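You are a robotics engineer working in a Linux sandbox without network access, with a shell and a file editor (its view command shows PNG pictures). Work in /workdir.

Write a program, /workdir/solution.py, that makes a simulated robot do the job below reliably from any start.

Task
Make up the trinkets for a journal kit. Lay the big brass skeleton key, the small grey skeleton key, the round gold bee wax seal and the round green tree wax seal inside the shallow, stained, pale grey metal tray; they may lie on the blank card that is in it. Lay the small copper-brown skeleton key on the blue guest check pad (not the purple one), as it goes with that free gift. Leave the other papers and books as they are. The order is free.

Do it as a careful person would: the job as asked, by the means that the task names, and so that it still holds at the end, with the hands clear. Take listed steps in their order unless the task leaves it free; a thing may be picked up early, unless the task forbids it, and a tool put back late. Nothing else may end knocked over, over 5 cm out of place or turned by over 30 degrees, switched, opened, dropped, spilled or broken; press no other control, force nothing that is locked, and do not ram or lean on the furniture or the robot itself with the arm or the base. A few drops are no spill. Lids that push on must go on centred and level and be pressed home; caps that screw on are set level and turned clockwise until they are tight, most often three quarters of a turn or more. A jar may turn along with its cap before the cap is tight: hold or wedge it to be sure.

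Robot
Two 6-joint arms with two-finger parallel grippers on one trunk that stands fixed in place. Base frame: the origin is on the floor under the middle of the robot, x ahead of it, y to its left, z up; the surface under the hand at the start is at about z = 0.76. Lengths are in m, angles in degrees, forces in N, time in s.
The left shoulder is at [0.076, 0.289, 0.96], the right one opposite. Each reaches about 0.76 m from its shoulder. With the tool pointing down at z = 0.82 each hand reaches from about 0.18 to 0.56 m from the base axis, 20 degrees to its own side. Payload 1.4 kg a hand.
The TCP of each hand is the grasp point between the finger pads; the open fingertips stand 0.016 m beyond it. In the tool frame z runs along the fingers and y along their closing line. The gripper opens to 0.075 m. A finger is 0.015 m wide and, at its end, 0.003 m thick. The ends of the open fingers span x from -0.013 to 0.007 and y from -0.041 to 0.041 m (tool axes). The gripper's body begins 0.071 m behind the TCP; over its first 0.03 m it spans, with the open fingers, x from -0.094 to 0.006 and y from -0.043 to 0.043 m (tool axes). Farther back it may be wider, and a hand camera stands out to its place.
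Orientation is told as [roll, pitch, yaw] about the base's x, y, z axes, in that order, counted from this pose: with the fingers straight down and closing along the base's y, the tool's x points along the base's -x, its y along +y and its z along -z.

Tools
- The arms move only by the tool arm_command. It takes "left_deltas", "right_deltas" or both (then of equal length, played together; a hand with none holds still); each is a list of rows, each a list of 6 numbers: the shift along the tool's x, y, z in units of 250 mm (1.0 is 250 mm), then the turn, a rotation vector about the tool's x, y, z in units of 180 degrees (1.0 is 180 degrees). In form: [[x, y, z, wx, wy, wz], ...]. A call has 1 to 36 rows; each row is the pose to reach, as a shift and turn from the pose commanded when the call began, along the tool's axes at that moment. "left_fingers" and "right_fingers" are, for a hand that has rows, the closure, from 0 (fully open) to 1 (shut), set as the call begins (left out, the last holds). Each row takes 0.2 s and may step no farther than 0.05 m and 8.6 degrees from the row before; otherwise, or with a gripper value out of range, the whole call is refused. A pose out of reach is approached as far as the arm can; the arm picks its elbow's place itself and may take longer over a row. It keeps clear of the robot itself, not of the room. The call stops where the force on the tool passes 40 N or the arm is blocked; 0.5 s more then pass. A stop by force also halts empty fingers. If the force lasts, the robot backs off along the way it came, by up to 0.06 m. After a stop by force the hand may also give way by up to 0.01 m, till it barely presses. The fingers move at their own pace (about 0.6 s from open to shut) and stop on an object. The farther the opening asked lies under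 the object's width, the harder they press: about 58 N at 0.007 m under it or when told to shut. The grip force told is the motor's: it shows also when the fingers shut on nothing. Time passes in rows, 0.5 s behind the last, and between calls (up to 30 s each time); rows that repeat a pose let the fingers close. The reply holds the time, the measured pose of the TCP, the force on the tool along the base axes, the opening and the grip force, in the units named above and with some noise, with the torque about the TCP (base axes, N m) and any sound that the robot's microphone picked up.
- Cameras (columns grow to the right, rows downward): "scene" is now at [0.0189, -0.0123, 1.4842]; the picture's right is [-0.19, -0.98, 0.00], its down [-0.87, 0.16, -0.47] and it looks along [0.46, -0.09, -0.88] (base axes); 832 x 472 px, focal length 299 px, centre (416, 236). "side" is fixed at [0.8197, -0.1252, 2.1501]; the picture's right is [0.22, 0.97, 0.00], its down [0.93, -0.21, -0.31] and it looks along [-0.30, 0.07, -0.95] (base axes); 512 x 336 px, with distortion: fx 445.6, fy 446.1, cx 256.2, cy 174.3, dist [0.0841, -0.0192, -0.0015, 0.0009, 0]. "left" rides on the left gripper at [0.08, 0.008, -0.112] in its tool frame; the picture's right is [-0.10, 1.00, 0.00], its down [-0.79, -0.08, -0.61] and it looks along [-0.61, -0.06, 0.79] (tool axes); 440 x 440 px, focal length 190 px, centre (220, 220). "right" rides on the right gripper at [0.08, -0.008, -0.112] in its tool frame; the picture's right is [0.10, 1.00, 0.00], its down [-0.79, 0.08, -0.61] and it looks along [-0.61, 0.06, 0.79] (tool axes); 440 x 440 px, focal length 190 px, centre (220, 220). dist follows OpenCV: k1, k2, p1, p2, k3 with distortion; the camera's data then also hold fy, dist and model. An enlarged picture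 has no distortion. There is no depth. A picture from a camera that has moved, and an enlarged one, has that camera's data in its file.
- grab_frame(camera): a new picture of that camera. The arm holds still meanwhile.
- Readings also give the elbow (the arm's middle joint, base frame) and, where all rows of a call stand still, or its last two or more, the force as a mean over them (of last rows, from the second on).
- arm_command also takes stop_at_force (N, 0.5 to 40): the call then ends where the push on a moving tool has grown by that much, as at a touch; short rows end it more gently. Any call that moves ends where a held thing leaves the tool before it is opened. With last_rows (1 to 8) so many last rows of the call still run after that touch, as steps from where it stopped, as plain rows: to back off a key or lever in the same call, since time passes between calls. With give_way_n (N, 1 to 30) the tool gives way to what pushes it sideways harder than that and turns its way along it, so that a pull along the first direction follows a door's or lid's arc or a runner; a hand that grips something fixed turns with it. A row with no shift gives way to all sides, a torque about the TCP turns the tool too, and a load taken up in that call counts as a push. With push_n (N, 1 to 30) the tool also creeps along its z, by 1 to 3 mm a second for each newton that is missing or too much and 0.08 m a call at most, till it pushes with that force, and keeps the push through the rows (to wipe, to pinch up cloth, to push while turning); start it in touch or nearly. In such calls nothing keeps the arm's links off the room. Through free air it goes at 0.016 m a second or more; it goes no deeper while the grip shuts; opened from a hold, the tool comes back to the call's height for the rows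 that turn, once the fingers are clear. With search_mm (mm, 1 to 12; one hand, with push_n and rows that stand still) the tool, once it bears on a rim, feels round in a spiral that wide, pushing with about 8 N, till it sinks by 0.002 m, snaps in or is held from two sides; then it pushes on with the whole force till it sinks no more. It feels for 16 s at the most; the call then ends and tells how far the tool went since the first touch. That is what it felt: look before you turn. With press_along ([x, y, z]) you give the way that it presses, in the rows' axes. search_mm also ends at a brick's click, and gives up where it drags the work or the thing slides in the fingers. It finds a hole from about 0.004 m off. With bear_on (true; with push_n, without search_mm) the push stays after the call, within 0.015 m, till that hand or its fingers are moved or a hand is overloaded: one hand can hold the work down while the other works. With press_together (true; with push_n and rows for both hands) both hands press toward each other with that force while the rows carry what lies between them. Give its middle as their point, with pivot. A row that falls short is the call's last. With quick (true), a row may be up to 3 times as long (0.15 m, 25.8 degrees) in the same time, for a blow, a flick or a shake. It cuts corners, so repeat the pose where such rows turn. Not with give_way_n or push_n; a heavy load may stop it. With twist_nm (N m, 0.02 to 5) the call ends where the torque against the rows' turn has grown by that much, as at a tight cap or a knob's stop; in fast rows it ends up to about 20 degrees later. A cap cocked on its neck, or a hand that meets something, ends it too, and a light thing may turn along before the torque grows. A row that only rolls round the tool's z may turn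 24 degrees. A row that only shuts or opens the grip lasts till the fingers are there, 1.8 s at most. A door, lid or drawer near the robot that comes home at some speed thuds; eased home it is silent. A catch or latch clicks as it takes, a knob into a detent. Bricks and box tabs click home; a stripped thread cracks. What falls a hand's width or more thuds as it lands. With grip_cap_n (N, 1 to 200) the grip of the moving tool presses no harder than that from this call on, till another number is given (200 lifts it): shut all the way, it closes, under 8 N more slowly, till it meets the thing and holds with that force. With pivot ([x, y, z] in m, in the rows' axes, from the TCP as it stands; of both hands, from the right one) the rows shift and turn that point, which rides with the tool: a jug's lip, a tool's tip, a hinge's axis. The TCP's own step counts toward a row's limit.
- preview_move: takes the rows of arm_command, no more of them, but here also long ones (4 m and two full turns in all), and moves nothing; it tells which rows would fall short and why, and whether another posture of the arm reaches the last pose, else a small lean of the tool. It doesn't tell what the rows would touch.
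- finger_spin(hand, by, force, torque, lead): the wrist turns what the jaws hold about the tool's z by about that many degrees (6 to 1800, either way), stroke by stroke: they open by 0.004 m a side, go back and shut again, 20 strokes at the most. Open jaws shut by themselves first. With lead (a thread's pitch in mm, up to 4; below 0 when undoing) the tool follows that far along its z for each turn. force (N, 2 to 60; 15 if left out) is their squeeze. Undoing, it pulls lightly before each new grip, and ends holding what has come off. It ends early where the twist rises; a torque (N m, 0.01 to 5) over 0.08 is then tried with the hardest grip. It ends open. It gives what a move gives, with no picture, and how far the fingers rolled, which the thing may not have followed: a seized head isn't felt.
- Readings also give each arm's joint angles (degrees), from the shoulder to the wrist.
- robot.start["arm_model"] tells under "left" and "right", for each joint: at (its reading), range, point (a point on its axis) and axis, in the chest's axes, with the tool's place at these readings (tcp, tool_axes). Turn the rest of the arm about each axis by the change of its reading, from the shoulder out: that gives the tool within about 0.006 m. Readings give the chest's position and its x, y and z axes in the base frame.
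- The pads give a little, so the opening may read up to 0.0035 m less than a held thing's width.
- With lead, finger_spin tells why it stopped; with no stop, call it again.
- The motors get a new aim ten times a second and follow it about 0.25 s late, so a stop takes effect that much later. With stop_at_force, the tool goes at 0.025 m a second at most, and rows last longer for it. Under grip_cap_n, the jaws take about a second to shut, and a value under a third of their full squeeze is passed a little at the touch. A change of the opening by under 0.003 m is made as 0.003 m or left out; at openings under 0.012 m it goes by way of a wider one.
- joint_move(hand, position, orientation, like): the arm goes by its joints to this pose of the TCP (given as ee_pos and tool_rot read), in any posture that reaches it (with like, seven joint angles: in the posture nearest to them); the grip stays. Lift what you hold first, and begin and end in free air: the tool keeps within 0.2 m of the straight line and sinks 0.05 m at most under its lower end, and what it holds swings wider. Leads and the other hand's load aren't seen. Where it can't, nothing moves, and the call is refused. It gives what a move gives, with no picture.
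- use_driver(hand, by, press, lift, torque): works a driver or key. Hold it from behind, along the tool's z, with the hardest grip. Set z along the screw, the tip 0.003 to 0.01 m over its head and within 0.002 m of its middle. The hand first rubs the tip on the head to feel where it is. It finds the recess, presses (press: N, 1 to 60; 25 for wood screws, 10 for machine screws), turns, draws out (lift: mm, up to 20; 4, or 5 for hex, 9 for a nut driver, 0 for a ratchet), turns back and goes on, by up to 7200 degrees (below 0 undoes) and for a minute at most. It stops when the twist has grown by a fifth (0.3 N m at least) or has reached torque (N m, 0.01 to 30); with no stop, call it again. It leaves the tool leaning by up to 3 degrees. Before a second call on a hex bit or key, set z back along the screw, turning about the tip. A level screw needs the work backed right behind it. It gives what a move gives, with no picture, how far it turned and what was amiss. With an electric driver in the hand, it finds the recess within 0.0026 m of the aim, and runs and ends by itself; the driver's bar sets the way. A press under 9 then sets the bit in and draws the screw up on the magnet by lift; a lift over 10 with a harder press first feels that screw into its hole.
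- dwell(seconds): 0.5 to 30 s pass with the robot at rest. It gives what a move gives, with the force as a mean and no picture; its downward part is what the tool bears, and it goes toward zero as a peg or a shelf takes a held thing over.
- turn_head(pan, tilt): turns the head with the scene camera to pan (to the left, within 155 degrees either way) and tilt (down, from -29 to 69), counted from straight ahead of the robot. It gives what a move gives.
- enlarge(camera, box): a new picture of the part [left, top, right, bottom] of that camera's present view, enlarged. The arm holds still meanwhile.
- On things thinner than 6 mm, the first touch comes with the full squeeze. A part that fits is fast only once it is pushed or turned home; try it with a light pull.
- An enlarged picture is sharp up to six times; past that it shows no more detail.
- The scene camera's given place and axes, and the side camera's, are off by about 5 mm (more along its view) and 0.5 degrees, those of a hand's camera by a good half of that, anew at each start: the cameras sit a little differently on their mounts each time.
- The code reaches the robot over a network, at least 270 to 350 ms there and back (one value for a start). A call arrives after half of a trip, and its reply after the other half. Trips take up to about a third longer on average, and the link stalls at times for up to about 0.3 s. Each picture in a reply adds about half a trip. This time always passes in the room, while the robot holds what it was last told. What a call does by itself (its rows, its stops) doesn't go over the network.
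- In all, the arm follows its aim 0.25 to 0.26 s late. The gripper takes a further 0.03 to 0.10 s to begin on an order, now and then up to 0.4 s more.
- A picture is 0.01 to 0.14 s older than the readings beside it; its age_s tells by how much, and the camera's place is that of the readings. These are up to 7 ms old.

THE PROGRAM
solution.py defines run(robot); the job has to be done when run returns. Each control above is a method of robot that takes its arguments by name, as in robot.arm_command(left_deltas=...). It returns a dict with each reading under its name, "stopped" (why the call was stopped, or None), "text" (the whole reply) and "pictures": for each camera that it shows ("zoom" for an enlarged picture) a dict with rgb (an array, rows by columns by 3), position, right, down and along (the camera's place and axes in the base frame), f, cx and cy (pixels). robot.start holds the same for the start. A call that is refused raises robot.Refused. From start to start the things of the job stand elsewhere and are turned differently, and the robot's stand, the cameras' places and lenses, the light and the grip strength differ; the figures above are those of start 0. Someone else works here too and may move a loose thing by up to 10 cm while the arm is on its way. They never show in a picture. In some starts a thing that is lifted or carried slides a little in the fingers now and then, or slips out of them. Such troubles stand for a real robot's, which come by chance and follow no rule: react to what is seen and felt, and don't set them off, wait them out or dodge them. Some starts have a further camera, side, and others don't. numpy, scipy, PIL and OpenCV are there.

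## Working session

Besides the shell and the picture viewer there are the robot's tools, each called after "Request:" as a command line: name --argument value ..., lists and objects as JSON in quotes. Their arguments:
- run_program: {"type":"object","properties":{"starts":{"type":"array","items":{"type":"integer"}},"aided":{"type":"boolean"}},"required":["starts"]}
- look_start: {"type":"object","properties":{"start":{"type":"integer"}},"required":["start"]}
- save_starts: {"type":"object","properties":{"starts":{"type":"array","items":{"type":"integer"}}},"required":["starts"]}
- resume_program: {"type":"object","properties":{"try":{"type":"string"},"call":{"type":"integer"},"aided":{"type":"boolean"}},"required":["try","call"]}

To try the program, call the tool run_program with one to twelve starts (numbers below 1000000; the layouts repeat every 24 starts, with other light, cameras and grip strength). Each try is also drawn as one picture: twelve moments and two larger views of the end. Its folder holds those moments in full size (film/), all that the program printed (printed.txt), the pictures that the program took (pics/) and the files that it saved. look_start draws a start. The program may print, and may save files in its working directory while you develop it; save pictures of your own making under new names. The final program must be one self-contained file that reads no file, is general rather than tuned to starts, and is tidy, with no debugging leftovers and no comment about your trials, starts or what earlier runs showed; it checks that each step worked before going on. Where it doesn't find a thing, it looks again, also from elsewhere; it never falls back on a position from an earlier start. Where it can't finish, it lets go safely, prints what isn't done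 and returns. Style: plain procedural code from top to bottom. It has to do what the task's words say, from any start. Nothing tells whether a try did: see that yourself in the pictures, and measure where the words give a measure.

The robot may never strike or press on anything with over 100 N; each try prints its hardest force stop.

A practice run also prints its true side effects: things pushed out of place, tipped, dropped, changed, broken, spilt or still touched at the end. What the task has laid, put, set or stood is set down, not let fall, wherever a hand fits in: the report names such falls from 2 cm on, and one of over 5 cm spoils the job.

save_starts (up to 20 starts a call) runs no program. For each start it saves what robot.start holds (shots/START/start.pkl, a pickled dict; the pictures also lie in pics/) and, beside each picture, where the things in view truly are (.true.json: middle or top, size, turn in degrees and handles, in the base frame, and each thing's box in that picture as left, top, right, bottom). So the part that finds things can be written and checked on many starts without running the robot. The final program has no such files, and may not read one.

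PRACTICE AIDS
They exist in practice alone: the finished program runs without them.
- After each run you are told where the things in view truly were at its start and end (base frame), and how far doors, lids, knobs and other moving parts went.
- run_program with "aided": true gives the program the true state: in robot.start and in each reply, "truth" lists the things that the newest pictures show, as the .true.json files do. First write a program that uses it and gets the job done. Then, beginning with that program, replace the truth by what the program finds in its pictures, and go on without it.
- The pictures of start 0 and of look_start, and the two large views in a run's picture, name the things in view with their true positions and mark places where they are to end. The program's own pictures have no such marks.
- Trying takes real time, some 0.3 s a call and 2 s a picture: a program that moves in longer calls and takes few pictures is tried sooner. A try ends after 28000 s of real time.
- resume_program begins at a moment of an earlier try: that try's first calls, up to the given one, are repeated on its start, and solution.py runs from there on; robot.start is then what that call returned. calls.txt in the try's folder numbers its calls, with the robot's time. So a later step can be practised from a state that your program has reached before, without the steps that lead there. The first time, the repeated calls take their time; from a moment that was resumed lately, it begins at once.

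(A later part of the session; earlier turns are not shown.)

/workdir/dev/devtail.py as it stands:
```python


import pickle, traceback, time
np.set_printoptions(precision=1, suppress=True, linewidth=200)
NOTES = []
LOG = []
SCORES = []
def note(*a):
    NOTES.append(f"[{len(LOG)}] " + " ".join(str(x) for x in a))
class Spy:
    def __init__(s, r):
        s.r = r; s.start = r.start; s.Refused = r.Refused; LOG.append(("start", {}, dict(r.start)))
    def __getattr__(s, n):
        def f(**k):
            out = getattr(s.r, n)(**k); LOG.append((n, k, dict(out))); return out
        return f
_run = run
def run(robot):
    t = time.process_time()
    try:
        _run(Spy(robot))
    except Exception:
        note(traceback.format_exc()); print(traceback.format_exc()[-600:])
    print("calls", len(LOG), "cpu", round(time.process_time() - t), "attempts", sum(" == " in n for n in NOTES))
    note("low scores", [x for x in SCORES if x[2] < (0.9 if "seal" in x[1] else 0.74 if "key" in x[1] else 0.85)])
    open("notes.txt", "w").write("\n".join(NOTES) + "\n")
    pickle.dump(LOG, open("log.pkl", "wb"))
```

View /tmp/a.png

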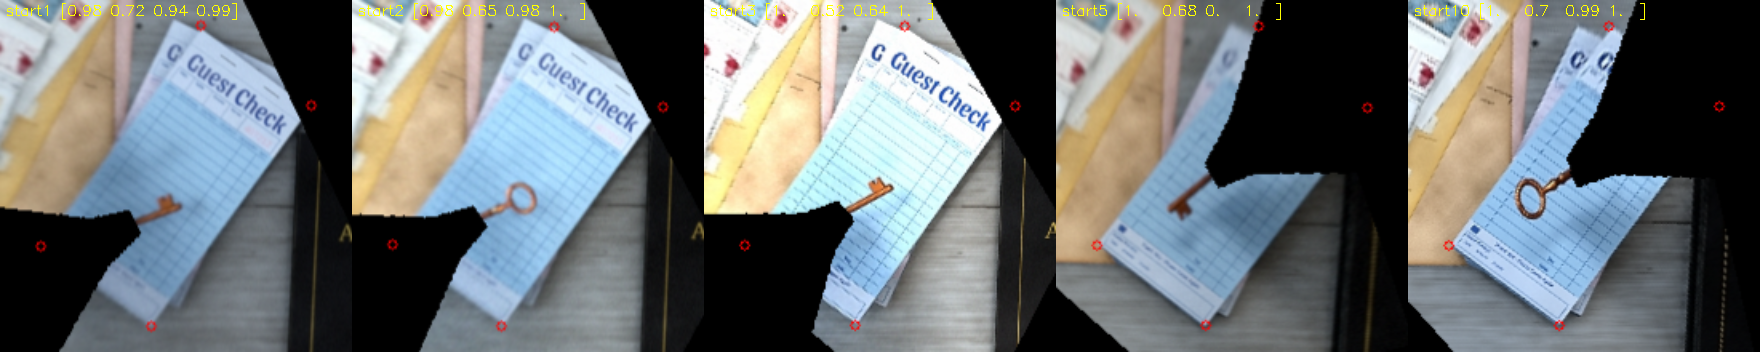

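```bash
cd /workdir/dev; cat build.sh; cat part1.py
```

```text
#!/bin/bash
# build.sh dev [extra python lines] | final
cd /workdir/dev
if [ "$1" = final ]; then cat part1.py part2.py part3.py | grep -v '# DEV$' > ../solution.py
else (cat part1.py part2.py part3.py devtail.py; echo "PROBE = False"; echo "$2") > ../solution.py; fi
python -c "import ast;ast.parse(open('/workdir/solution.py').read())"; wc -l ../solution.py
"""Make up the trinkets for a journal kit.

The head camera gives a top-down map of the desk in which the things are found by shape and
colour. Close to a thing, the hand camera is placed on that map by the wood grain, which tells
where the fingertips truly are. Each thing is pinched off the desk, carried low, set down, and
then looked for again where it belongs.

Lengths are in metres and angles in degrees. Maps have one pixel a millimetre; their rows run
along the base's -x and their columns along its -y.
"""
import cv2
import numpy as np
from scipy.ndimage import distance_transform_edt, map_coordinates
from scipy.optimize import minimize
from scipy.spatial.transform import Rotation

MM = 0.001
DESK_Z = 0.76
MAP_CORNER = (0.80, 0.68)
MAP_SHAPE = (612, 1360)
NEAR_X = 0.205  # Nearer than this, the robot's stand hides the desk from the head.

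# size: length and width; thick: height; neck: width where it is pinched.
THINGS = {
    "brass key": dict(size=(0.161, 0.040), thick=0.010, neck=0.0095, colour="gold", goal="tray"),
    "bee seal": dict(size=(0.032, 0.032), thick=0.004, neck=0.032, colour="gold", goal="tray"),
    "tree seal": dict(size=(0.032, 0.032), thick=0.004, neck=0.032, colour="green", goal="tray"),
    "grey key": dict(size=(0.088, 0.022), thick=0.006, neck=0.005, colour="grey", goal="tray"),
    "copper key": dict(size=(0.073, 0.018), thick=0.005, neck=0.004, colour="copper", goal="pad"),
}
# edge: height of the outline over the desk; floor: height of what things are laid on.
GOALS = {
    "tray": dict(size=(0.240, 0.180), edge=0.014, floor=0.002, colour="pale"),
    "pad": dict(size=(0.170, 0.085), edge=0.014, floor=0.014, colour="blue"),
}

SIDES = {"left": 1, "right": -1}
TOOL_DOWN = np.diag([-1.0, 1.0, -1.0])
FULL_OPENING = 0.075
# A finger's cross-sections in the tool frame, from its end on: z, front x, back x, thickness.
FINGER = np.array([[0.016, 0.007, -0.004, 0.003], [-0.011, 0.007, -0.026, 0.007],
                   [-0.047, 0.007, -0.053, 0.0225], [-0.070, 0.007, -0.070, 0.030]])
# Heights of the fingertips over the desk or over what a thing lies on.
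TRAVEL, HOVER, CARRY, AIM = 0.11, 0.05, 0.033, 0.022
ATTEMPTS = 6


# ---------------------------------------------------------------- geometry and pictures

def turn(axes, angles):
    return Rotation.from_euler(axes, angles, degrees=True).as_matrix()


def wrap(angle, period=360.0):
    return (angle + period / 2) % period - period / 2


def spread(pose, points):
    """Points given along and across a thing lying at pose (x, y, yaw), in the base frame."""
    return np.asarray(points) @ turn("z", pose[2])[:2, :2].T + pose[:2]


def gather(pose, points):
    """The inverse of spread."""
    return (np.asarray(points) - pose[:2]) @ turn("z", pose[2])[:2, :2]


def corners(size):
    return np.array([[1, 1], [1, -1], [-1, -1], [-1, 1]]) * np.array(size) / 2


def camera_of(picture):
    axes = np.array([picture["right"], picture["down"], picture["along"]]).T
    f = picture["f"]
    lens = np.array([[f, 0, picture["cx"] - 0.5], [0, f, picture["cy"] - 0.5], [0, 0, 1]])
    return dict(eye=np.array(picture["position"], float), lens=lens,
                axes=Rotation.from_matrix(axes).as_matrix())


def project(camera, points):
    rays = (np.asarray(points) - camera["eye"]) @ camera["axes"] @ camera["lens"].T
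    return rays[..., :2] / rays[..., 2:]


def flatten(shots, z, corner=MAP_CORNER, shape=MAP_SHAPE):
    """Top-down view of the plane at height z, blended from shots of (rgb, camera, weight)."""
    total, weights = np.zeros(shape + (3,), np.float32), np.zeros(shape, np.float32)
    rows, cols = np.mgrid[:shape[0], :shape[1]]
    flags = cv2.INTER_LINEAR | cv2.WARP_INVERSE_MAP
    for rgb, camera, weight in shots:
        plane = np.array([[0, -MM, corner[0]], [-MM, 0, corner[1]], [0, 0, z]])
        plane[:, 2] -= camera["eye"]
        warp = camera["lens"] @ camera["axes"].T @ plane
        part = cv2.warpPerspective(weight, warp, shape[::-1], flags=flags)
        part *= (part >= 1) & (warp[2, 0] * cols + warp[2, 1] * rows + warp[2, 2] > 0.01)
        total += cv2.warpPerspective(np.float32(rgb), warp, shape[::-1], flags=flags) * part[..., None]
        weights += part
    seen = weights > 0
    rgb = total / np.maximum(weights, 1e-6)[..., None]
    nearest = distance_transform_edt(~seen, return_distances=False, return_indices=True)
    rgb = rgb[tuple(nearest)]
    red, green, blue = np.log(rgb + 10).transpose(2, 0, 1)
    return dict(corner=np.array(corner), z=z, eye=shots[0][1]["eye"], seen=seen,
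                light=(red + green + blue) / 3, red=red - green, yellow=(red + green) / 2 - blue)


def head_shot(picture):
    """A head camera picture whose weight fades toward its border."""
    inside = np.pad(np.ones(picture["rgb"].shape[:2], np.uint8), 1)
    return picture["rgb"], camera_of(picture), cv2.distanceTransform(inside, cv2.DIST_L1, 3)[1:-1, 1:-1] - 1


def at_height(view, points, z_from, z_to):
    """Slide points of one level to another along the view's lines of sight."""
    eye = view["eye"]
    return eye[:2] + (np.asarray(points) - eye[:2]) * (eye[2] - z_to) / (eye[2] - z_from)


def pixels(view, points, z):
    """Rows and columns at which points of height z show in a view."""
    return (view["corner"] - at_height(view, points, z, view["z"])) / MM


def sample(image, places):
    return map_coordinates(image, np.moveaxis(places, -1, 0), order=1, mode="nearest", output=np.float32)


def blur(image, sigma):
    return cv2.GaussianBlur(image, (0, 0), sigma)


def median(image, width):
    low, high = image.min(), image.max() + 1e-3
    levels = np.uint8((image - low) / (high - low) * 255 + 0.5)
    return np.float32(cv2.medianBlur(levels, width)) / 255 * (high - low) + low


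# ---------------------------------------------------------------- finding things

def cue(view, colour):
    """An image that is bright where the view has that colour; for grey, on thin and bluish things."""
    light, red, yellow = view["light"], view["red"], view["yellow"]
    if colour == "grey":
        disc = cv2.getStructuringElement(cv2.MORPH_ELLIPSE, (7, 7))
        thin = cv2.morphologyEx(light, cv2.MORPH_CLOSE, disc) - cv2.morphologyEx(light, cv2.MORPH_OPEN, disc)
        bluish = np.maximum(median(blur(yellow, 1.0), 17) - blur(yellow, 1.0), 0)
        return blur(0.4 * np.tanh((thin + bluish) / 0.4), 1.0)
    return blur({"gold": yellow, "green": -red, "copper": red, "pale": light,
                 "blue": 0.3 * light - 1.5 * red - yellow}[colour], 0.8)


def silhouette(name, u, v):
    """Which of the points u along and v across a thing it covers; a key's bow is at +u."""
    length, width = {**THINGS, **GOALS}[name]["size"]
    if name in GOALS:
        return (np.abs(u) < length / 2) & (np.abs(v) < width / 2)
    if "seal" in name:
        return np.hypot(u, v) < length / 2
    u, v = u / length, np.abs(v) / length
    bow = (np.hypot((u - 0.4) / 0.1, v / 0.123) < 1) & (np.hypot((u - 0.4) / 0.058, v / 0.081) > 1)
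    shaft = (u > -0.5) & (u < 0.32) & (v < 0.03)
    bit = (np.abs(u + 0.41) < 0.046) & (v < 0.118)
    return bow + shaft * 1.0 + 0.5 * (bit & ~shaft)


def stencil(name, step, yaw=0.0):
    """A thing's cover on a map grid, the cells in and round it, and the cells' places."""
    length, width = {**THINGS, **GOALS}[name]["size"]
    border = 0.2 * width
    half = int((np.hypot(length, width) / 2 + border) / step)
    fine = (3 * half + 1 - np.arange(6 * half + 3)) * step / 3
    grid = np.stack(np.meshgrid(fine, fine, indexing="ij"), -1)
    u, v = np.moveaxis(gather(np.array([0, 0, yaw]), grid), -1, 0)
    cover = np.float32(silhouette(name, u, v))
    near = cv2.distanceTransform(np.uint8(cover == 0), cv2.DIST_L2, 3) * step / 3 < max(border, 0.006)
    cover = cv2.resize(cover, None, fx=1 / 3, fy=1 / 3, interpolation=cv2.INTER_AREA)
    return cover, near[1::3, 1::3], grid[1::3, 1::3]


def candidates(view, name, image, z, count):
    """Rough poses at which a thing's shape stands out best in a cue image."""
    length = {**THINGS, **GOALS}[name]["size"][0]
    scale = max(2, round(length / 0.045))
    small = cv2.resize(image, None, fx=1 / scale, fy=1 / scale, interpolation=cv2.INTER_AREA)
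    best, best_yaw = np.full(small.shape, -1.0), np.zeros(small.shape)
    for yaw in range(0, 1 if "seal" in name else 180 if name in GOALS else 360, 6):
        cover, near, _ = stencil(name, scale * MM, yaw)
        kernel = (cover - cover[near].mean()) * near
        mean_kernel = np.float32(near / near.sum())
        mean = cv2.filter2D(small, -1, mean_kernel)
        variance = cv2.filter2D(small * small, -1, mean_kernel) - mean * mean
        score = cv2.filter2D(small, -1, kernel / np.sqrt((kernel ** 2).sum() * near.sum()))
        score /= np.sqrt(np.maximum(variance, 0) + 0.04 ** 2)
        best_yaw[score > best] = yaw
        best = np.maximum(best, score)
    poses = []
    for _ in range(count):
        row, col = np.unravel_index(best.argmax(), best.shape)
        place = view["corner"] - ((np.array([row, col]) + 0.5) * scale - 0.5) * MM
        poses.append(np.append(at_height(view, place, view["z"], z), best_yaw[row, col]))
        best[max(row - 6, 0):row + 7, max(col - 6, 0):col + 7] = -1
    return poses


def polish(score, pose, unit=(0.002, 0.002, 2.0)):
    """The nearby pose with the best score, and that score."""
    result = minimize(lambda step: -score(pose + step * unit), np.zeros(3), method="Nelder-Mead",
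                      options=dict(initial_simplex=np.vstack([np.zeros(3), np.eye(3)]),
                                   xatol=0.05, fatol=1e-3))
    return pose + result.x * unit, -result.fun


def colour_fits(colour, red, yellow):
    """Whether a thing that is so much redder and yellower than its ground has that colour."""
    if colour == "gold":
        return yellow > 0.2 and -0.1 < red < 0.6 * yellow
    if colour == "copper":
        return red > 0.15 and 0.15 * red < yellow < 1.8 * red
    if colour == "green":
        return red < -0.2 and yellow > -0.2
    return abs(red) < 0.13 and abs(yellow) < 0.22


def match_thing(view, name, image, z, start, expected=False):
    """Fit a thing near a rough pose: (likeness, pose); 0 if what lies there has another colour.

    A key has to show its bow, unless it is expected at that pose.
    """
    seen = np.float32(view["seen"])
    cover, near, grid = stencil(name, MM)
    cover, grid = blur(cover, 1.0)[near], grid[near]

    def likeness(pose, part=slice(None), hidden=0.0):
        places = pixels(view, spread(pose, grid[part]), z)
        weight = sample(seen, places)
        if weight @ cover[part] < 0.5 * cover[part].sum():
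            return hidden
        spreads = np.cov(sample(image, places), cover[part], aweights=weight)
        return spreads[0, 1] / np.sqrt((spreads[0, 0] + 0.02 ** 2) * spreads[1, 1])

    pose, score = polish(likeness, start)
    if "key" in name:
        bow = grid[:, 0] > 0.3 * THINGS[name]["size"][0]
        score = min(score, likeness(pose, bow, hidden=0.7 if expected else 0.0))
    else:
        pose[2] = 0.0
    places = pixels(view, spread(pose, grid), z)
    shown = sample(seen, places) > 0.99
    inner, outer = places[shown & (cover > 0.6)], places[shown & (cover < 0.05)]
    if not (len(inner) and len(outer)):
        return 0.0, pose
    tint = [np.median(sample(view[c], inner)) - np.median(sample(view[c], outer)) for c in ("red", "yellow")]
    return score * colour_fits(THINGS[name]["colour"], *tint), pose


def find_thing(view, name, floor=DESK_Z, guess=None):
    """A thing's pose (x, y, yaw) in a view, or None; at a guess, less likeness will do."""
    z = floor + THINGS[name]["thick"] / 2
    image = cue(view, THINGS[name]["colour"])
    least, enough, sure = (0.75, 0.85, 0.92) if "seal" in name else (0.52, 0.6, 0.78)
    score, pose = (0.0, None) if guess is None else match_thing(view, name, image, z, guess, True)
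    if score < sure:
        matches = [match_thing(view, name, image, z, start) for start in candidates(view, name, image, z, 8)]
        score, pose = max([(score, pose)] + [m for m in matches if m[0] > enough], key=lambda m: m[0])
    SCORES.append((len(LOG), name, round(float(score), 2)))  # DEV
    return pose if score > least else None


def outline_gauge(view, name):
    """A function of a pose of the tray or pad: per side, how much edge shows and how much is in view.

    An edge is brighter than what lies outside it, or with either_way than one of its two sides.
    """
    goal = GOALS[name]
    image, seen = blur(view["light"] - view["yellow"] * 2 / 3, 0.8), np.float32(view["seen"])
    ends = corners(np.array(goal["size"]) - 0.003)
    sides = np.linspace(ends, np.roll(ends, -1, axis=0), 42, axis=1)[:, 1:-1]
    outward = np.array([[1, 0], [0, -1], [-1, 0], [0, 1]])[:, None]

    def gauge(pose, grown=0.0, level="edge", either_way=False):
        lines = spread(pose, [sides + outward * (grown + step) for step in (-0.003, 0.0, 0.003)])
        places = pixels(view, lines, DESK_Z + goal[level])
        inner, rim, outer = sample(image, places)
        shown = sample(seen, places).prod(0) * (lines[1, ..., 0] > NEAR_X)
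        step = rim - (np.minimum(inner, outer) if either_way else outer)
        return (np.tanh(step / 0.15) * shown).sum(1), shown.sum(1)

    return gauge


def outline_shows(view, name, pose):
    """Whether two sides or more of the tray or pad are in view, and each shows its edge."""
    gauge = outline_gauge(view, name)
    edge, shown = np.stack([gauge(pose, grown, either_way=name == "tray")
                            for grown in np.arange(-5, 6) * MM], axis=1)
    counted = shown.min(0) > 8
    clear = (edge / np.maximum(shown, 1)).max(0) > 0.5
    return counted.sum() >= 2 and clear[counted].all()


def goal_shift(view, name, pose):
    """The least shift from a pose at which the tray or pad shows in a view; None if it isn't near."""
    shifts = sorted(np.mgrid[-2:3, -2:3, :1].reshape(3, -1).T * 0.005, key=np.linalg.norm)
    return next((shift for shift in shifts if outline_shows(view, name, pose + shift)), None)


def find_goal(view, name, guess=None):
    """The pose (x, y, yaw of the long side) of the tray or the pad, or None."""
    z = DESK_Z + GOALS[name]["edge"]
    gauge = outline_gauge(view, name)

    def score(pose):
        edge, shown = gauge(pose)
        if name == "tray":
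            edge = edge + gauge(pose, -0.003, "floor")[0] / 2
        return edge.sum() / max(shown.sum(), 90)

    guesses = candidates(view, name, cue(view, GOALS[name]["colour"]), z, 6)
    shifts = np.arange(-0.016, 0.017, 0.002)
    for guess in guesses if guess is None else [guess] + guesses:
        starts = [guess + [dx, dy, yaw] for dx in shifts for dy in shifts for yaw in (-3, -1.5, 0, 1.5, 3)]
        pose, share = polish(score, max(starts, key=score))
        middle = pixels(view, spread(pose, np.mgrid[-5:6, -2:3].reshape(2, -1).T * 0.012), z)
        blue = np.median(sample(view["red"], middle)) < np.median(view["red"][view["seen"]]) - 0.1
        if share < 0.85: note("goal", name, round(share, 2), blue, outline_shows(view, name, pose))  # DEV
        SCORES.append((len(LOG), name, round(float(share), 2)))  # DEV
        if share > 0.7 and blue == (name == "pad") and outline_shows(view, name, pose):
            return pose
    return None
```

```bash
cd /workdir/dev; cat part2.py; cat devtail.py
```

```text
# ---------------------------------------------------------------- where a hand truly is

def read_pose(hand):
    """The TCP and the tool's axes as the motors tell them."""
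    reply, side = hand["reply"], hand["side"]
    return np.array(reply[side + "_ee_pos"]), turn("xyz", reply[side + "_tool_rot"]) @ TOOL_DOWN


def gap(hand):
    return hand["reply"][hand["side"] + "_finger_gap"]


def tip_offset(axes):
    """From the TCP to the point midway between the lowest parts of the fingertips."""
    z, front, back, _ = FINGER[0]
    downhill = np.clip(-axes[2, 0] / 0.3, -1, 1)
    return axes @ [(front + back + downhill * (front - back)) / 2, 0, z]


def true_pose(hand):
    """The fingertips and the tool's axes on the map: the readings, corrected by the last look."""
    position, axes = read_pose(hand)
    axes = hand["twist"] @ axes
    return position + hand["shift"] + tip_offset(axes), axes


def calibrate(robot, hand):
    """Find how the camera sits on a wide open hand from the outline of its fingertips."""
    picture = robot.enlarge(camera=hand["side"], box=[140, 130, 300, 290])["pictures"]["zoom"]
    camera, (position, axes) = camera_of(picture), read_pose(hand)
    camera.update(eye=axes.T @ (camera["eye"] - position), axes=axes.T @ camera["axes"])
    light = blur(np.log(np.float32(picture["rgb"]).mean(2) + 10), 1.0)
    (z0, front, back0, thick0), (z1, _, back1, thick1) = FINGER[:2]
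    outline = np.array([[front, thick1, z1], [front, thick0, z0], [front, 0, z0],
                        [back0, 0, z0], [back1, 0, z1]]) + [0, gap(hand) / 2, 0]

    def contrast(offsets):
        total = 0.0
        for way in (1, -1):
            ends = project(camera, (outline * [1, way, 1])[:, None] - offsets)[..., ::-1]
            along = np.diff(ends, axis=0)
            outward = along[..., ::-1] * [way, -way] * 2 / np.linalg.norm(along, axis=-1, keepdims=True)
            points = np.linspace(ends[:-1], ends[1:], 12)
            step = sample(light, points + outward) - sample(light, points - outward)
            total += np.tanh(step / 0.8).mean((0, 1)) / 2
        return total

    offsets = np.mgrid[-12:12:0.6, -9:9:0.5, -12:16:2].reshape(3, -1).T * MM
    offset, score = polish(lambda offset: contrast(offset)[0], offsets[contrast(offsets).argmax()], unit=MM)
    hand["mount"] = dict(eye=camera["eye"] + offset * (score > 0.3), axes=camera["axes"])
    note("cal", hand["side"], offset * 1000, round(score, 2))  # DEV


def unhidden(hand, picture):
    """Weights for a hand camera's picture that leave out the gripper."""
    camera = dict(hand["mount"], lens=camera_of(picture)["lens"])
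    weight = np.pad(np.full(np.array(picture["rgb"].shape[:2]) - 2, 2, np.float32), 1)
    for way in (1, -1):
        for pair in zip(FINGER, FINGER[1:]):
            block = [[x, way * (gap(hand) / 2 + y), z] for z, front, back, thick in pair
                     for x in (front, back) for y in (0, thick)]
            cv2.fillConvexPoly(weight, cv2.convexHull(np.int32(project(camera, block) + 0.5)), 0)
    weight[int(project(camera, [0.0, 0.0, -0.04])[1]):] = 0
    return cv2.erode(weight, np.ones((7, 7), np.uint8))


def grain(view, covered=False):
    """The wood grain in a view at even contrast, and where bare desk shows."""
    light = view["light"]

    def mean(image, sigma, where):
        return blur(image * where, sigma) / (blur(np.float32(where), sigma) + 1e-4)

    seen = view["seen"]
    edges = np.uint8((np.abs(mean(light, 1, seen) - mean(light, 5, seen)) > 0.15) & seen)
    bare = seen & ~np.bool_(cv2.dilate(edges, np.ones((9, 9), np.uint8)) | covered)
    detail = mean(light, 1, bare) - mean(light, 5, bare)
    return np.clip(detail / np.sqrt(mean(detail ** 2, 8, bare) + 1e-5), -2.5, 2.5) * bare, bare


def hand_view(rgb, camera, weight, z):
    """A top-down view of what lies round the point that a hand camera is over."""
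    corner = np.round(camera["eye"][:2] + 0.04 * camera["axes"][:2, 1], 3) + 0.22
    return flatten([(rgb, camera, weight)], z, corner, (440, 440))


def match_grain(desk, view, reach, half):
    """Places in a view, and the places on the map that show the same patch of grain."""
    texture, bare = grain(view)
    offset = np.int32(np.round((MAP_CORNER - view["corner"]) / MM))
    pairs = []
    for cell in np.mgrid[half:bare.shape[0] - half:16, half:bare.shape[1] - half:16].reshape(2, -1).T:
        patch = tuple(slice(c - half, c + half + 1) for c in cell)
        area = tuple(slice(max(c - half - reach, 0), max(c + half + reach + 1, 0)) for c in cell + offset)
        if bare[patch].mean() < 0.7 or desk["bare"][area].shape != (2 * (half + reach) + 1,) * 2 \
                or desk["bare"][area].mean() < 0.5:
            continue
        scores = cv2.matchTemplate(desk["grain"][area], texture[patch], cv2.TM_CCOEFF_NORMED)
        row, col = np.unravel_index(scores.argmax(), scores.shape)
        if scores[row, col] > 0.4 and 0 < min(row, col) and max(row, col) < 2 * reach:
            before, peak, after = np.array([scores[row - 1:row + 2, col], scores[row, col - 1:col + 2]]).T
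            found = cell + [row, col] - reach + (before - after) / (2 * (before - 2 * peak + after) - 1e-9)
            pairs.append(view["corner"] - np.array([cell, found]) * MM)
    return np.reshape(pairs, (-1, 2, 2)).transpose(1, 0, 2)


def locate(desk, rgb, camera, weight):
    """Refine a hand camera's place by matching the desk's grain with the map; None if it can't."""
    for reach, half, tolerance in ((30, 22, 3.0), (8, 18, 1.5), (3, 16, 1.0)):
        shown, mapped = match_grain(desk, hand_view(rgb, camera, weight, DESK_Z), reach, half)
        if len(shown) < 12:
            return None
        _, agree = cv2.findHomography(shown / MM, mapped / MM, cv2.RANSAC, tolerance, maxIters=5000)
        if agree is None or agree.sum() < 12:
            return None
        shown, mapped = (np.insert(p[agree.ravel() > 0], 2, DESK_Z, axis=1) for p in (shown, mapped))
        spin, shift = cv2.solvePnPRefineLM(mapped, project(camera, shown), camera["lens"], None,
                                           cv2.Rodrigues(camera["axes"].T)[0],
                                           -camera["axes"].T @ camera["eye"][:, None])
        axes = cv2.Rodrigues(spin)[0].T
        camera = dict(camera, axes=axes, eye=-axes @ shift.ravel())
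    camera["n"] = (len(shown), len(agree), round(float((project(camera, mapped) - project(camera, mapped)).std()), 2))  # DEV
    return camera


def look(robot, hand, desk, z):
    """Correct a hand's pose from its camera, and return its top-down view of the level z."""
    picture = robot.grab_frame(camera=hand["side"])["pictures"][hand["side"]]
    rgb, weight, mount = picture["rgb"], unhidden(hand, picture), hand["mount"]
    position, axes = read_pose(hand)

    def camera_at(twist, shift):
        return dict(camera_of(picture), eye=position + shift + twist @ axes @ mount["eye"],
                    axes=twist @ axes @ mount["axes"])

    for yaw in (0, 3.5, -3.5):
        camera = locate(desk, rgb, camera_at(turn("z", yaw) @ hand["twist"], hand["shift"]), weight)
        if camera is not None:
            twist = camera["axes"] @ mount["axes"].T @ axes.T
            shift = camera["eye"] - twist @ axes @ mount["eye"] - position
            if angle_of(twist) < 9 and np.linalg.norm(shift) < 0.04:
                hand.update(twist=twist, shift=shift)
                note("  look", yaw, camera["n"], Rotation.from_matrix(twist).as_rotvec(degrees=True), shift * 1000)  # DEV
                break
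    else:  # DEV
        note("  look FAILED")  # DEV
    return hand_view(rgb, camera_at(hand["twist"], hand["shift"]), weight, z)


def angle_of(rotation):
    return np.degrees(Rotation.from_matrix(rotation).magnitude())


import pickle, traceback, time
np.set_printoptions(precision=1, suppress=True, linewidth=200)
NOTES = []
LOG = []
SCORES = []
def note(*a):
    NOTES.append(f"[{len(LOG)}] " + " ".join(str(x) for x in a))
class Spy:
    def __init__(s, r):
        s.r = r; s.start = r.start; s.Refused = r.Refused; LOG.append(("start", {}, dict(r.start)))
    def __getattr__(s, n):
        def f(**k):
            out = getattr(s.r, n)(**k); LOG.append((n, k, dict(out))); return out
        return f
_run = run
def run(robot):
    t = time.process_time()
    try:
        _run(Spy(robot))
    except Exception:
        note(traceback.format_exc()); print(traceback.format_exc()[-600:])
    print("calls", len(LOG), "cpu", round(time.process_time() - t), "attempts", sum(" == " in n for n in NOTES))
    note("low scores", [x for x in SCORES if x[2] < (0.9 if "seal" in x[1] else 0.74 if "key" in x[1] else 0.85)])
    open("notes.txt", "w").write("\n".join(NOTES) + "\n")
    pickle.dump(LOG, open("log.pkl", "wb"))
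```

```bash
cd /workdir/dev; cat part3.py
```

```text
# ---------------------------------------------------------------- moving a hand

def tool_axes(yaw, pitch=0.0, roll=0.0):
    return turn("yxz", [pitch, roll, yaw]) @ TOOL_DOWN


def bearing(hand, points):
    offset = np.asarray(points)[..., :2] - hand["shoulder"][:2]
    return np.degrees(np.arctan2(offset[..., 1], offset[..., 0]))


def wrist_turn(hand, points, axes):
    """How far the tool is turned from the line that runs out to it from the shoulder."""
    return wrap(np.degrees(np.arctan2(-axes[0, 1], axes[1, 1])) - bearing(hand, points))


def in_reach(hand, tips, axes):
    """Whether the arm's lengths and the wrist's range allow these fingertip poses, with a margin."""
    wrist = tips + axes @ [-0.044, 0.0, -0.182]
    outward = np.radians(bearing(hand, wrist))
    lean = np.arctan2(axes[0, 2] * np.cos(outward) + axes[1, 2] * np.sin(outward), -axes[2, 2])
    x, y, z = np.moveaxis(wrist - hand["shoulder"], -1, 0)
    span = np.hypot(np.hypot(x, y) - 0.02 - 0.071 * np.sin(lean), z + 0.071 * np.cos(lean))
    return (span < 0.497) & (np.abs(wrist_turn(hand, wrist, axes)) < 104)


def rows_to(hand, tips, axes, step=0.04):
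    """Rows that take a hand straight to a pose on the map, and the tool's axes that they end on."""
    here, now = read_pose(hand)
    there = tips - tip_offset(axes) - hand["shift"]
    start = hand["aim"]
    end = start @ now.T @ hand["twist"].T @ axes
    swing = (bearing(hand, there) + wrist_turn(hand, there, end)
             - bearing(hand, here) - wrist_turn(hand, here, start))
    lean = Rotation.from_matrix(turn("z", -swing) @ end @ start.T)
    count = max(np.linalg.norm(there - here) / step, (abs(swing) + np.degrees(lean.magnitude())) / 8)
    rows = []
    for share in np.linspace(0, 1, min(int(count) + 2, 36))[1:]:
        change = turn("z", share * swing) @ (lean ** share).as_matrix()
        spin = Rotation.from_matrix(start.T @ change @ start).as_rotvec(degrees=True)
        rows.append(np.append(share * (there - here) @ start / 0.25, spin / 180).tolist())
    return rows, end


def command(robot, hand, rows, opening=None, **options):
    """Play rows on one hand; whether they ran to their end."""
    side = hand["side"]
    if opening is not None:
        options[side + "_fingers"] = float(np.clip(1 - opening / FULL_OPENING, 0, 1))
    hand["reply"] = robot.arm_command(**{side + "_deltas": rows}, **options)
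    if angle_of(hand["aim"] @ read_pose(hand)[1].T) > 4:
        note("  aim reset", angle_of(hand["aim"] @ read_pose(hand)[1].T))  # DEV
        hand["aim"] = read_pose(hand)[1]
    if hand["reply"]["stopped"]: note("  STOPPED", hand["reply"]["stopped"])  # DEV
    return not hand["reply"]["stopped"]


def set_fingers(robot, hand, opening):
    return command(robot, hand, [[0.0] * 6], opening)


def move(robot, hand, tips, axes, step=0.04, **options):
    rows, hand["aim"] = rows_to(hand, np.asarray(tips), axes, step)
    return command(robot, hand, rows + rows[-1:], **options)


def can_move(robot, hand, tips, axes):
    """Ask the robot whether a straight move would get there."""
    rows, _ = rows_to(hand, tips, axes)
    text = robot.preview_move(**{hand["side"] + "_deltas": rows})["text"]
    if "every row is in reach" not in text: note("  preview", tips * 1000, text[:150])  # DEV
    return "every row is in reach" in text


def rise(robot, hand, z):
    """Take the fingertips straight up to a height; the arm trails, so it may take a second go."""
    place, axes = true_pose(hand)
    for _ in range(3):
        if true_pose(hand)[0][2] > z - 0.004:
            break
        if not move(robot, hand, [*place[:2], z + 0.003], axes, step=0.015):
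            return False
    return True


def touch_down(robot, hand, place, floor):
    """Lower the fingertips at a place until they bear lightly on something.

    They do once they stop following: at the floor, or for several steps above it.
    """
    tips, axes = true_pose(hand)
    move(robot, hand, [*place, floor - 0.003], axes, step=0.005, stop_at_force=10)
    lost = true_pose(hand)[0][2] - floor + 0.003
    pressed = 0.0
    for _ in range(10):
        tips, axes = true_pose(hand)
        note("  down lost", round(lost * 1000, 1), "at", (tips - [*place, floor]) * 1000, "F", np.array(hand["reply"][hand["side"] + "_force"]))  # DEV
        if lost > 0.002 and tips[2] < floor + 0.002 or pressed > (0.002 if tips[2] < floor + 0.005 else 0.007):
            return
        move(robot, hand, tips - [0, 0, 0.004], axes, step=0.005)
        lost = true_pose(hand)[0][2] - tips[2] + 0.004
        pressed = pressed + lost if lost > 0.002 else 0.0


def stand_by(robot, hand, **options):
    """Hold a hand over the middle of its half of the desk."""
    return move(robot, hand, [0.32, 0.3 * SIDES[hand["side"]], DESK_Z + 0.15], tool_axes(0), **options)


def park(robot, hand):
    """Take an empty hand out of the head camera's view."""
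    way = SIDES[hand["side"]]
    rise(robot, hand, DESK_Z + HOVER)
    stand_by(robot, hand, opening=FULL_OPENING)
    if "mount" not in hand:
        calibrate(robot, hand)
    move(robot, hand, [0.14, 0.55 * way, DESK_Z + 0.22], tool_axes(60 * way))


# ---------------------------------------------------------------- surveying the desk

def inside(desk, goal, points):
    """Which points lie within the outline of the tray or the pad."""
    if goal not in desk["poses"]:
        return np.zeros(np.shape(points)[:-1], bool)
    return (np.abs(gather(desk["poses"][goal], points)) < np.array(GOALS[goal]["size"]) / 2).all(-1)


def floor_under(desk, pose):
    return DESK_Z + max(GOALS[goal]["floor"] * inside(desk, goal, pose[:2]) for goal in GOALS)


def footprint(name, step=0.003):
    """Points that cover a thing, along and across it."""
    cover, _, grid = stencil(name, step)
    return grid[cover > 0.2]


def is_done(desk, name):
    return name in desk["poses"] and inside(desk, THINGS[name]["goal"],
                                            spread(desk["poses"][name], footprint(name))).all()


def head_shots(robot, pan, tilt, rows, columns):
    """Enlarged pictures of the desk, tile by tile."""
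    robot.turn_head(pan=pan, tilt=tilt)
    whole = robot.grab_frame(camera="scene")["pictures"]["scene"]
    height, width = whole["rgb"].shape[:2]
    xs, ys = np.linspace(0.22, 0.70, rows + 1), np.linspace(-0.57, 0.57, columns + 1)
    shots = []
    for near, far in zip(xs - 0.05, xs[1:] + 0.05):
        for right, left in zip(ys - 0.05, ys[1:] + 0.05):
            ends = project(camera_of(whole), [[x, y, DESK_Z] for x in (near, far) for y in (right, left)])
            box = np.clip([ends.min(0), ends.max(0)], 0, [width, height]).astype(int).ravel().tolist()
            shots.append(head_shot(robot.enlarge(camera="scene", box=box)["pictures"]["zoom"]))
    return shots


def identify(desk, view, guesses):
    """Add to the known poses whatever is still missing and shows in a view."""
    poses = desk["poses"]
    for name in [*GOALS, *THINGS]:
        if name in poses:
            continue
        pose = (find_goal if name in GOALS else find_thing)(view, name, guess=guesses.get(name))
        if pose is not None and name in THINGS:
            floor = floor_under(desk, pose)
            pose[:2] = at_height(view, pose[:2], DESK_Z, floor)
        if pose is not None:
            poses[name] = pose
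    return len(poses) == len(GOALS) + len(THINGS)


def survey(robot, hands, desk):
    """Map the desk and find everything on it afresh; the hands have to be parked."""
    guesses, desk["poses"] = desk["poses"], {}
    for head in ((0, 60, 1, 2), (12, 52, 2, 3)):
        view = flatten(head_shots(robot, *head), DESK_Z)
        complete = identify(desk, view, guesses)
        points = MAP_CORNER - np.moveaxis(np.indices(MAP_SHAPE), 0, -1) * MM
        desk["grain"], desk["bare"] = grain(view, inside(desk, "tray", points) | inside(desk, "pad", points))
        note("survey", "missing", [n for n in [*GOALS, *THINGS] if n not in desk["poses"]], "done", [n[:4] for n in THINGS if is_done(desk, n)])  # DEV
        if complete:
            return
    for hand in hands.values():
        stand_by(robot, hand)
        for x, y in ((0.30, 0.40), (0.45, 0.36), (0.45, 0.14), (0.30, 0.08)):
            tips = np.array([x, y * SIDES[hand["side"]], DESK_Z + TRAVEL])
            if not complete and move(robot, hand, tips, tool_axes(bearing(hand, tips))):
                complete = identify(desk, look(robot, hand, desk, DESK_Z), {})
        park(robot, hand)
        if complete:
            return


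# ---------------------------------------------------------------- planning

def clearance_map(desk, moved):
    """For each point of the map, its distance from the rim, the pad's edge and the other things."""
    free = np.ones(MAP_SHAPE, np.uint8)
    for name, pose in desk["poses"].items():
        if name in GOALS:
            ends = corners(GOALS[name]["size"])
            points = np.linspace(ends, np.roll(ends, 1, axis=0), 240).reshape(-1, 2)
        else:
            points = footprint(name, 0.002)
        cells = np.clip((MAP_CORNER - spread(pose, points)) / MM + 0.5, 0, np.array(MAP_SHAPE) - 1)
        if name != moved:
            free[tuple(np.int32(cells).T)] = 0
    return cv2.distanceTransform(free, cv2.DIST_L2, 5) * MM


def finger_prints(grasp, opening):
    """Points under both open fingers, along and across the thing that they stand round."""
    points = [[x, way * (opening / 2 + y)] for x in (-0.006, 0.002, 0.010, 0.016) for y in (0, 0.005)
              for way in (1, -1)]
    return spread(np.array([grasp["along"], 0.0, grasp["yaw"]]), points)


def hand_pose(pose, grasp, z, roll=0.0):
    """The fingertips and the tool's axes for a grasp on a thing at a pose."""
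    place = spread(pose, [grasp["along"], 0.0])
    return np.append(place, z), tool_axes(pose[2] + grasp["yaw"], grasp["pitch"], roll)


def release_opening(name):
    return THINGS[name]["neck"] + 0.013


def spots(hand, desk, name, grasp, clearance):
    """Where a hand can lay a thing that it holds so: (pose, roll), the roomiest first."""
    goal = THINGS[name]["goal"]
    half = np.array(GOALS[goal]["size"]) / 2
    middles = spread(desk["poses"][goal], np.mgrid[-half[0]:half[0]:0.006, -half[1]:half[1]:0.006].reshape(2, -1).T)
    body = footprint(name, THINGS[name]["size"][0] / 20)
    shape = np.vstack([body, finger_prints(grasp, release_opening(name))])
    source = desk["poses"][name]
    found = []
    for swing in range(-180, 180, 10):
        origin = np.array([0.0, 0.0, source[2] + swing])
        points = middles[:, None] + spread(origin, shape)
        room = sample(clearance, (MAP_CORNER - points) / MM).min(1)
        fits = (room > 0.005) & inside(desk, goal, points).all(1) & (points[:, :len(body), 0].min(1) > NEAR_X + 0.02)
        askew = abs(wrap(origin[2] - desk["poses"][goal][2], 180)) * ("key" in name)
        cost = 20 * np.linalg.norm(middles - source[:2], axis=1) - np.minimum(room, 0.025) / MM
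        cost += 0.02 * abs(swing) + 0.1 * askew
        for roll in (0, 8, -8, 16, -16, 24, -24):
            tips, axes = hand_pose(origin, grasp, DESK_Z + HOVER, roll)
            good = fits & in_reach(hand, tips + np.insert(middles, 2, 0.0, axis=1), axes)
            if good.any():
                best = np.where(good, cost, np.inf).argmin()
                found.append((cost[best] + 0.5 * abs(roll), np.append(middles[best], origin[2]), roll))
    return [spot[1:] for spot in sorted(found, key=lambda spot: spot[0])]


def grasps(hand, desk, name, clearance, failures):
    """The ways in which a hand can pinch a thing, the safest first; failures shuffle them."""
    pose, thing = desk["poses"][name], THINGS[name]
    alongs = [0.0] if "seal" in name else np.array([-0.02, -0.12, 0.08, -0.22, 0.18]) * thing["size"][0]
    chance = np.random.default_rng(failures)
    found = []
    for yaw in range(0, 360, 15 if "seal" in name else 180):
        for along in alongs:
            for pitch in (0, 8, -8, 16, -16, 24, -24):
                for slack in (0.022, 0.013):
                    grasp = dict(yaw=yaw, along=along, pitch=pitch, opening=thing["neck"] + slack)
                    tips, axes = hand_pose(pose, grasp, DESK_Z + HOVER)
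                    if not in_reach(hand, tips, axes):
                        continue
                    prints = spread(pose, finger_prints(grasp, grasp["opening"]))
                    room = sample(clearance, (MAP_CORNER - prints) / MM).min()
                    cost = (3 * max(0.010 - room, 0) + 0.6 * abs(along - alongs[0]) - slack) / MM
                    cost += 0.6 * abs(pitch) + 0.03 * abs(wrist_turn(hand, tips, axes))
                    found.append((cost + chance.uniform(0, 4 * failures), grasp))
    return [grasp for _, grasp in sorted(found, key=lambda entry: entry[0])]


def choose_grasp(robot, hand, desk, name, failures):
    """The safest grasp that the arm can get to and can then lay the thing down from, or None."""
    pose, clearance = desk["poses"][name], clearance_map(desk, name)
    tried = set()
    for grasp in grasps(hand, desk, name, clearance, failures):
        if (grasp["yaw"], grasp["pitch"]) in tried or len(tried) > 30:
            continue
        tried.add((grasp["yaw"], grasp["pitch"]))
        if can_move(robot, hand, *hand_pose(pose, grasp, DESK_Z)) and spots(hand, desk, name, grasp, clearance):
            note(" grasp", {k: round(float(v), 3) for k, v in grasp.items()})  # DEV
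            return grasp
    return None


# ---------------------------------------------------------------- picking up and laying down

def holds(hand, name):
    neck = THINGS[name]["neck"]
    return max(neck - 0.006, 0.0005) < gap(hand) < neck + 0.005


def misalignment(hand, tips, axes):
    """How far a hand is from a pose: sideways, and in its turn."""
    now_tips, now_axes = true_pose(hand)
    return np.linalg.norm((now_tips - tips)[:2]), angle_of(now_axes @ axes.T)


def line_up(robot, hand, desk, name, grasp, floor, height):
    """Bring the open fingers right over a thing by sight; False if it isn't about where it was."""
    for last in [False] * 5 + [True]:
        pose = desk["poses"][name]
        if not move(robot, hand, *hand_pose(pose, grasp, floor + height), opening=grasp["opening"]):
            return False
        found = find_thing(look(robot, hand, desk, floor + THINGS[name]["thick"] / 2), name, floor, pose)
        if found is None:
            note("  not seen")  # DEV
            return False
        desk["poses"][name] = found
        if np.linalg.norm((found - pose)[:2]) > 0.02 or abs(wrap(found[2] - pose[2])) > 10:
            note("  moved", (found - pose) * [1000, 1000, 1])  # DEV
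            return False
        shift, angle = misalignment(hand, *hand_pose(found, grasp, floor))
        note("  off", round(shift * 1000, 1), round(angle, 1), "h", round((true_pose(hand)[0][2] - floor) * 1000, 1))  # DEV
        if height == AIM and (shift < 0.003 and angle < 1.5 or last and shift < 0.006):
            return True
        height = AIM
    return False


def pick_up(robot, hand, desk, name, grasp):
    """Pinch a thing off what it lies on and lift it; whether the hand then holds it."""
    pose = desk["poses"][name]
    floor = floor_under(desk, pose)
    tips, axes = hand_pose(pose, grasp, DESK_Z + HOVER + 0.025)
    if not move(robot, hand, tips, axes) or not line_up(robot, hand, desk, name, grasp, floor, HOVER):
        return False
    touch_down(robot, hand, hand_pose(desk["poses"][name], grasp, floor)[0][:2], floor)
    set_fingers(robot, hand, 0.0)
    note("  shut", gap(hand), hand["reply"][hand["side"] + "_finger_force"])  # DEV
    if holds(hand, name) and rise(robot, hand, max(floor + AIM, DESK_Z + CARRY)) and holds(hand, name):
        note("  lifted", gap(hand), true_pose(hand)[0] * 1000)  # DEV
        return True
    let_go(robot, hand, name, floor)
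    return False


def let_go(robot, hand, name, floor, place=None):
    """Set what a hand holds down, right below it unless a place is given, and open the fingers."""
    if holds(hand, name):
        touch_down(robot, hand, true_pose(hand)[0][:2] if place is None else place, floor)
    set_fingers(robot, hand, max(release_opening(name), gap(hand) + 0.013))


def lay_down(robot, hand, desk, name, grasp):
    """Carry a held thing to its goal and lay it there; if that fails, lay it back where it was."""
    goal, source = THINGS[name]["goal"], desk["poses"][name]
    floor = DESK_Z + GOALS[goal]["floor"]
    height = true_pose(hand)[0][2]
    for pose, roll in spots(hand, desk, name, grasp, clearance_map(desk, name))[:20]:
        tips, axes = hand_pose(pose, grasp, height, roll)
        if not can_move(robot, hand, tips, axes):
            continue
        note(" spot", gather(desk["poses"][goal], pose[:2]) * 1000, round(wrap(pose[2] - desk["poses"][goal][2])), "roll", roll, "swing", round(pose[2] - source[2]))  # DEV
        if not move(robot, hand, tips, axes, step=0.025):
            break
        shift = goal_shift(look(robot, hand, desk, DESK_Z + GOALS[goal]["edge"]), goal, desk["poses"][goal])
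        if shift is None:
            note("  goal not there")  # DEV
            break
        if shift.any(): note("  GOAL SHIFT", shift * 1000)  # DEV
        tips = tips + shift
        note("  off", (true_pose(hand)[0] - tips) * 1000, round(misalignment(hand, tips, axes)[1], 1), gap(hand))  # DEV
        if not move(robot, hand, [*tips[:2], max(floor + 0.015, DESK_Z + AIM)], axes, step=0.01):
            break
        let_go(robot, hand, name, floor, tips[:2])
        desk["poses"][name] = pose
        return
    if holds(hand, name) and rise(robot, hand, height):
        move(robot, hand, *hand_pose(source, grasp, height), step=0.025)
    let_go(robot, hand, name, floor_under(desk, true_pose(hand)[0]))


def transfer(robot, hands, desk, name, failures):
    """One attempt to take a thing to its goal, with the nearer hand that can do it."""
    if name not in desk["poses"] or THINGS[name]["goal"] not in desk["poses"]:
        return
    for hand in sorted(hands.values(), key=lambda hand: -SIDES[hand["side"]] * desk["poses"][name][1]):
        grasp = stand_by(robot, hand) and choose_grasp(robot, hand, desk, name, failures)
        if grasp and pick_up(robot, hand, desk, name, grasp):
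            lay_down(robot, hand, desk, name, grasp)
        park(robot, hand)
        if grasp:
            return


def run(robot):
    hands = {}
    for side in SIDES:
        shoulder = np.add(robot.start["chest position"], [*robot.start["arm_model"][side]["point"][0][:2], 0])
        hands[side] = dict(side=side, reply=robot.start, shoulder=shoulder, twist=np.eye(3), shift=np.zeros(3))
        hands[side]["aim"] = read_pose(hands[side])[1]
    desk = dict(poses={})
    attempts = dict.fromkeys(THINGS, 0)
    for hand in hands.values():
        park(robot, hand)
    while True:
        survey(robot, hands, desk)
        undone = [name for name in THINGS if not is_done(desk, name)]
        name = min(undone, key=lambda name: attempts[name] // 3, default=None)
        if name is None or attempts[name] >= ATTEMPTS:
            break
        note("==", name, attempts[name], desk["poses"].get(name, np.zeros(3)) * [1000, 1000, 1])  # DEV
        transfer(robot, hands, desk, name, attempts[name])
        attempts[name] += 1
    for name in undone:
        print(f"Not done: the {name} was not seen lying {'in' if THINGS[name]['goal'] == 'tray' else 'on'} the {THINGS[name]['goal']}.")
    if not undone:
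        print("Done: both seals and two keys lie in the tray, and the copper key lies on the blue pad.")
```

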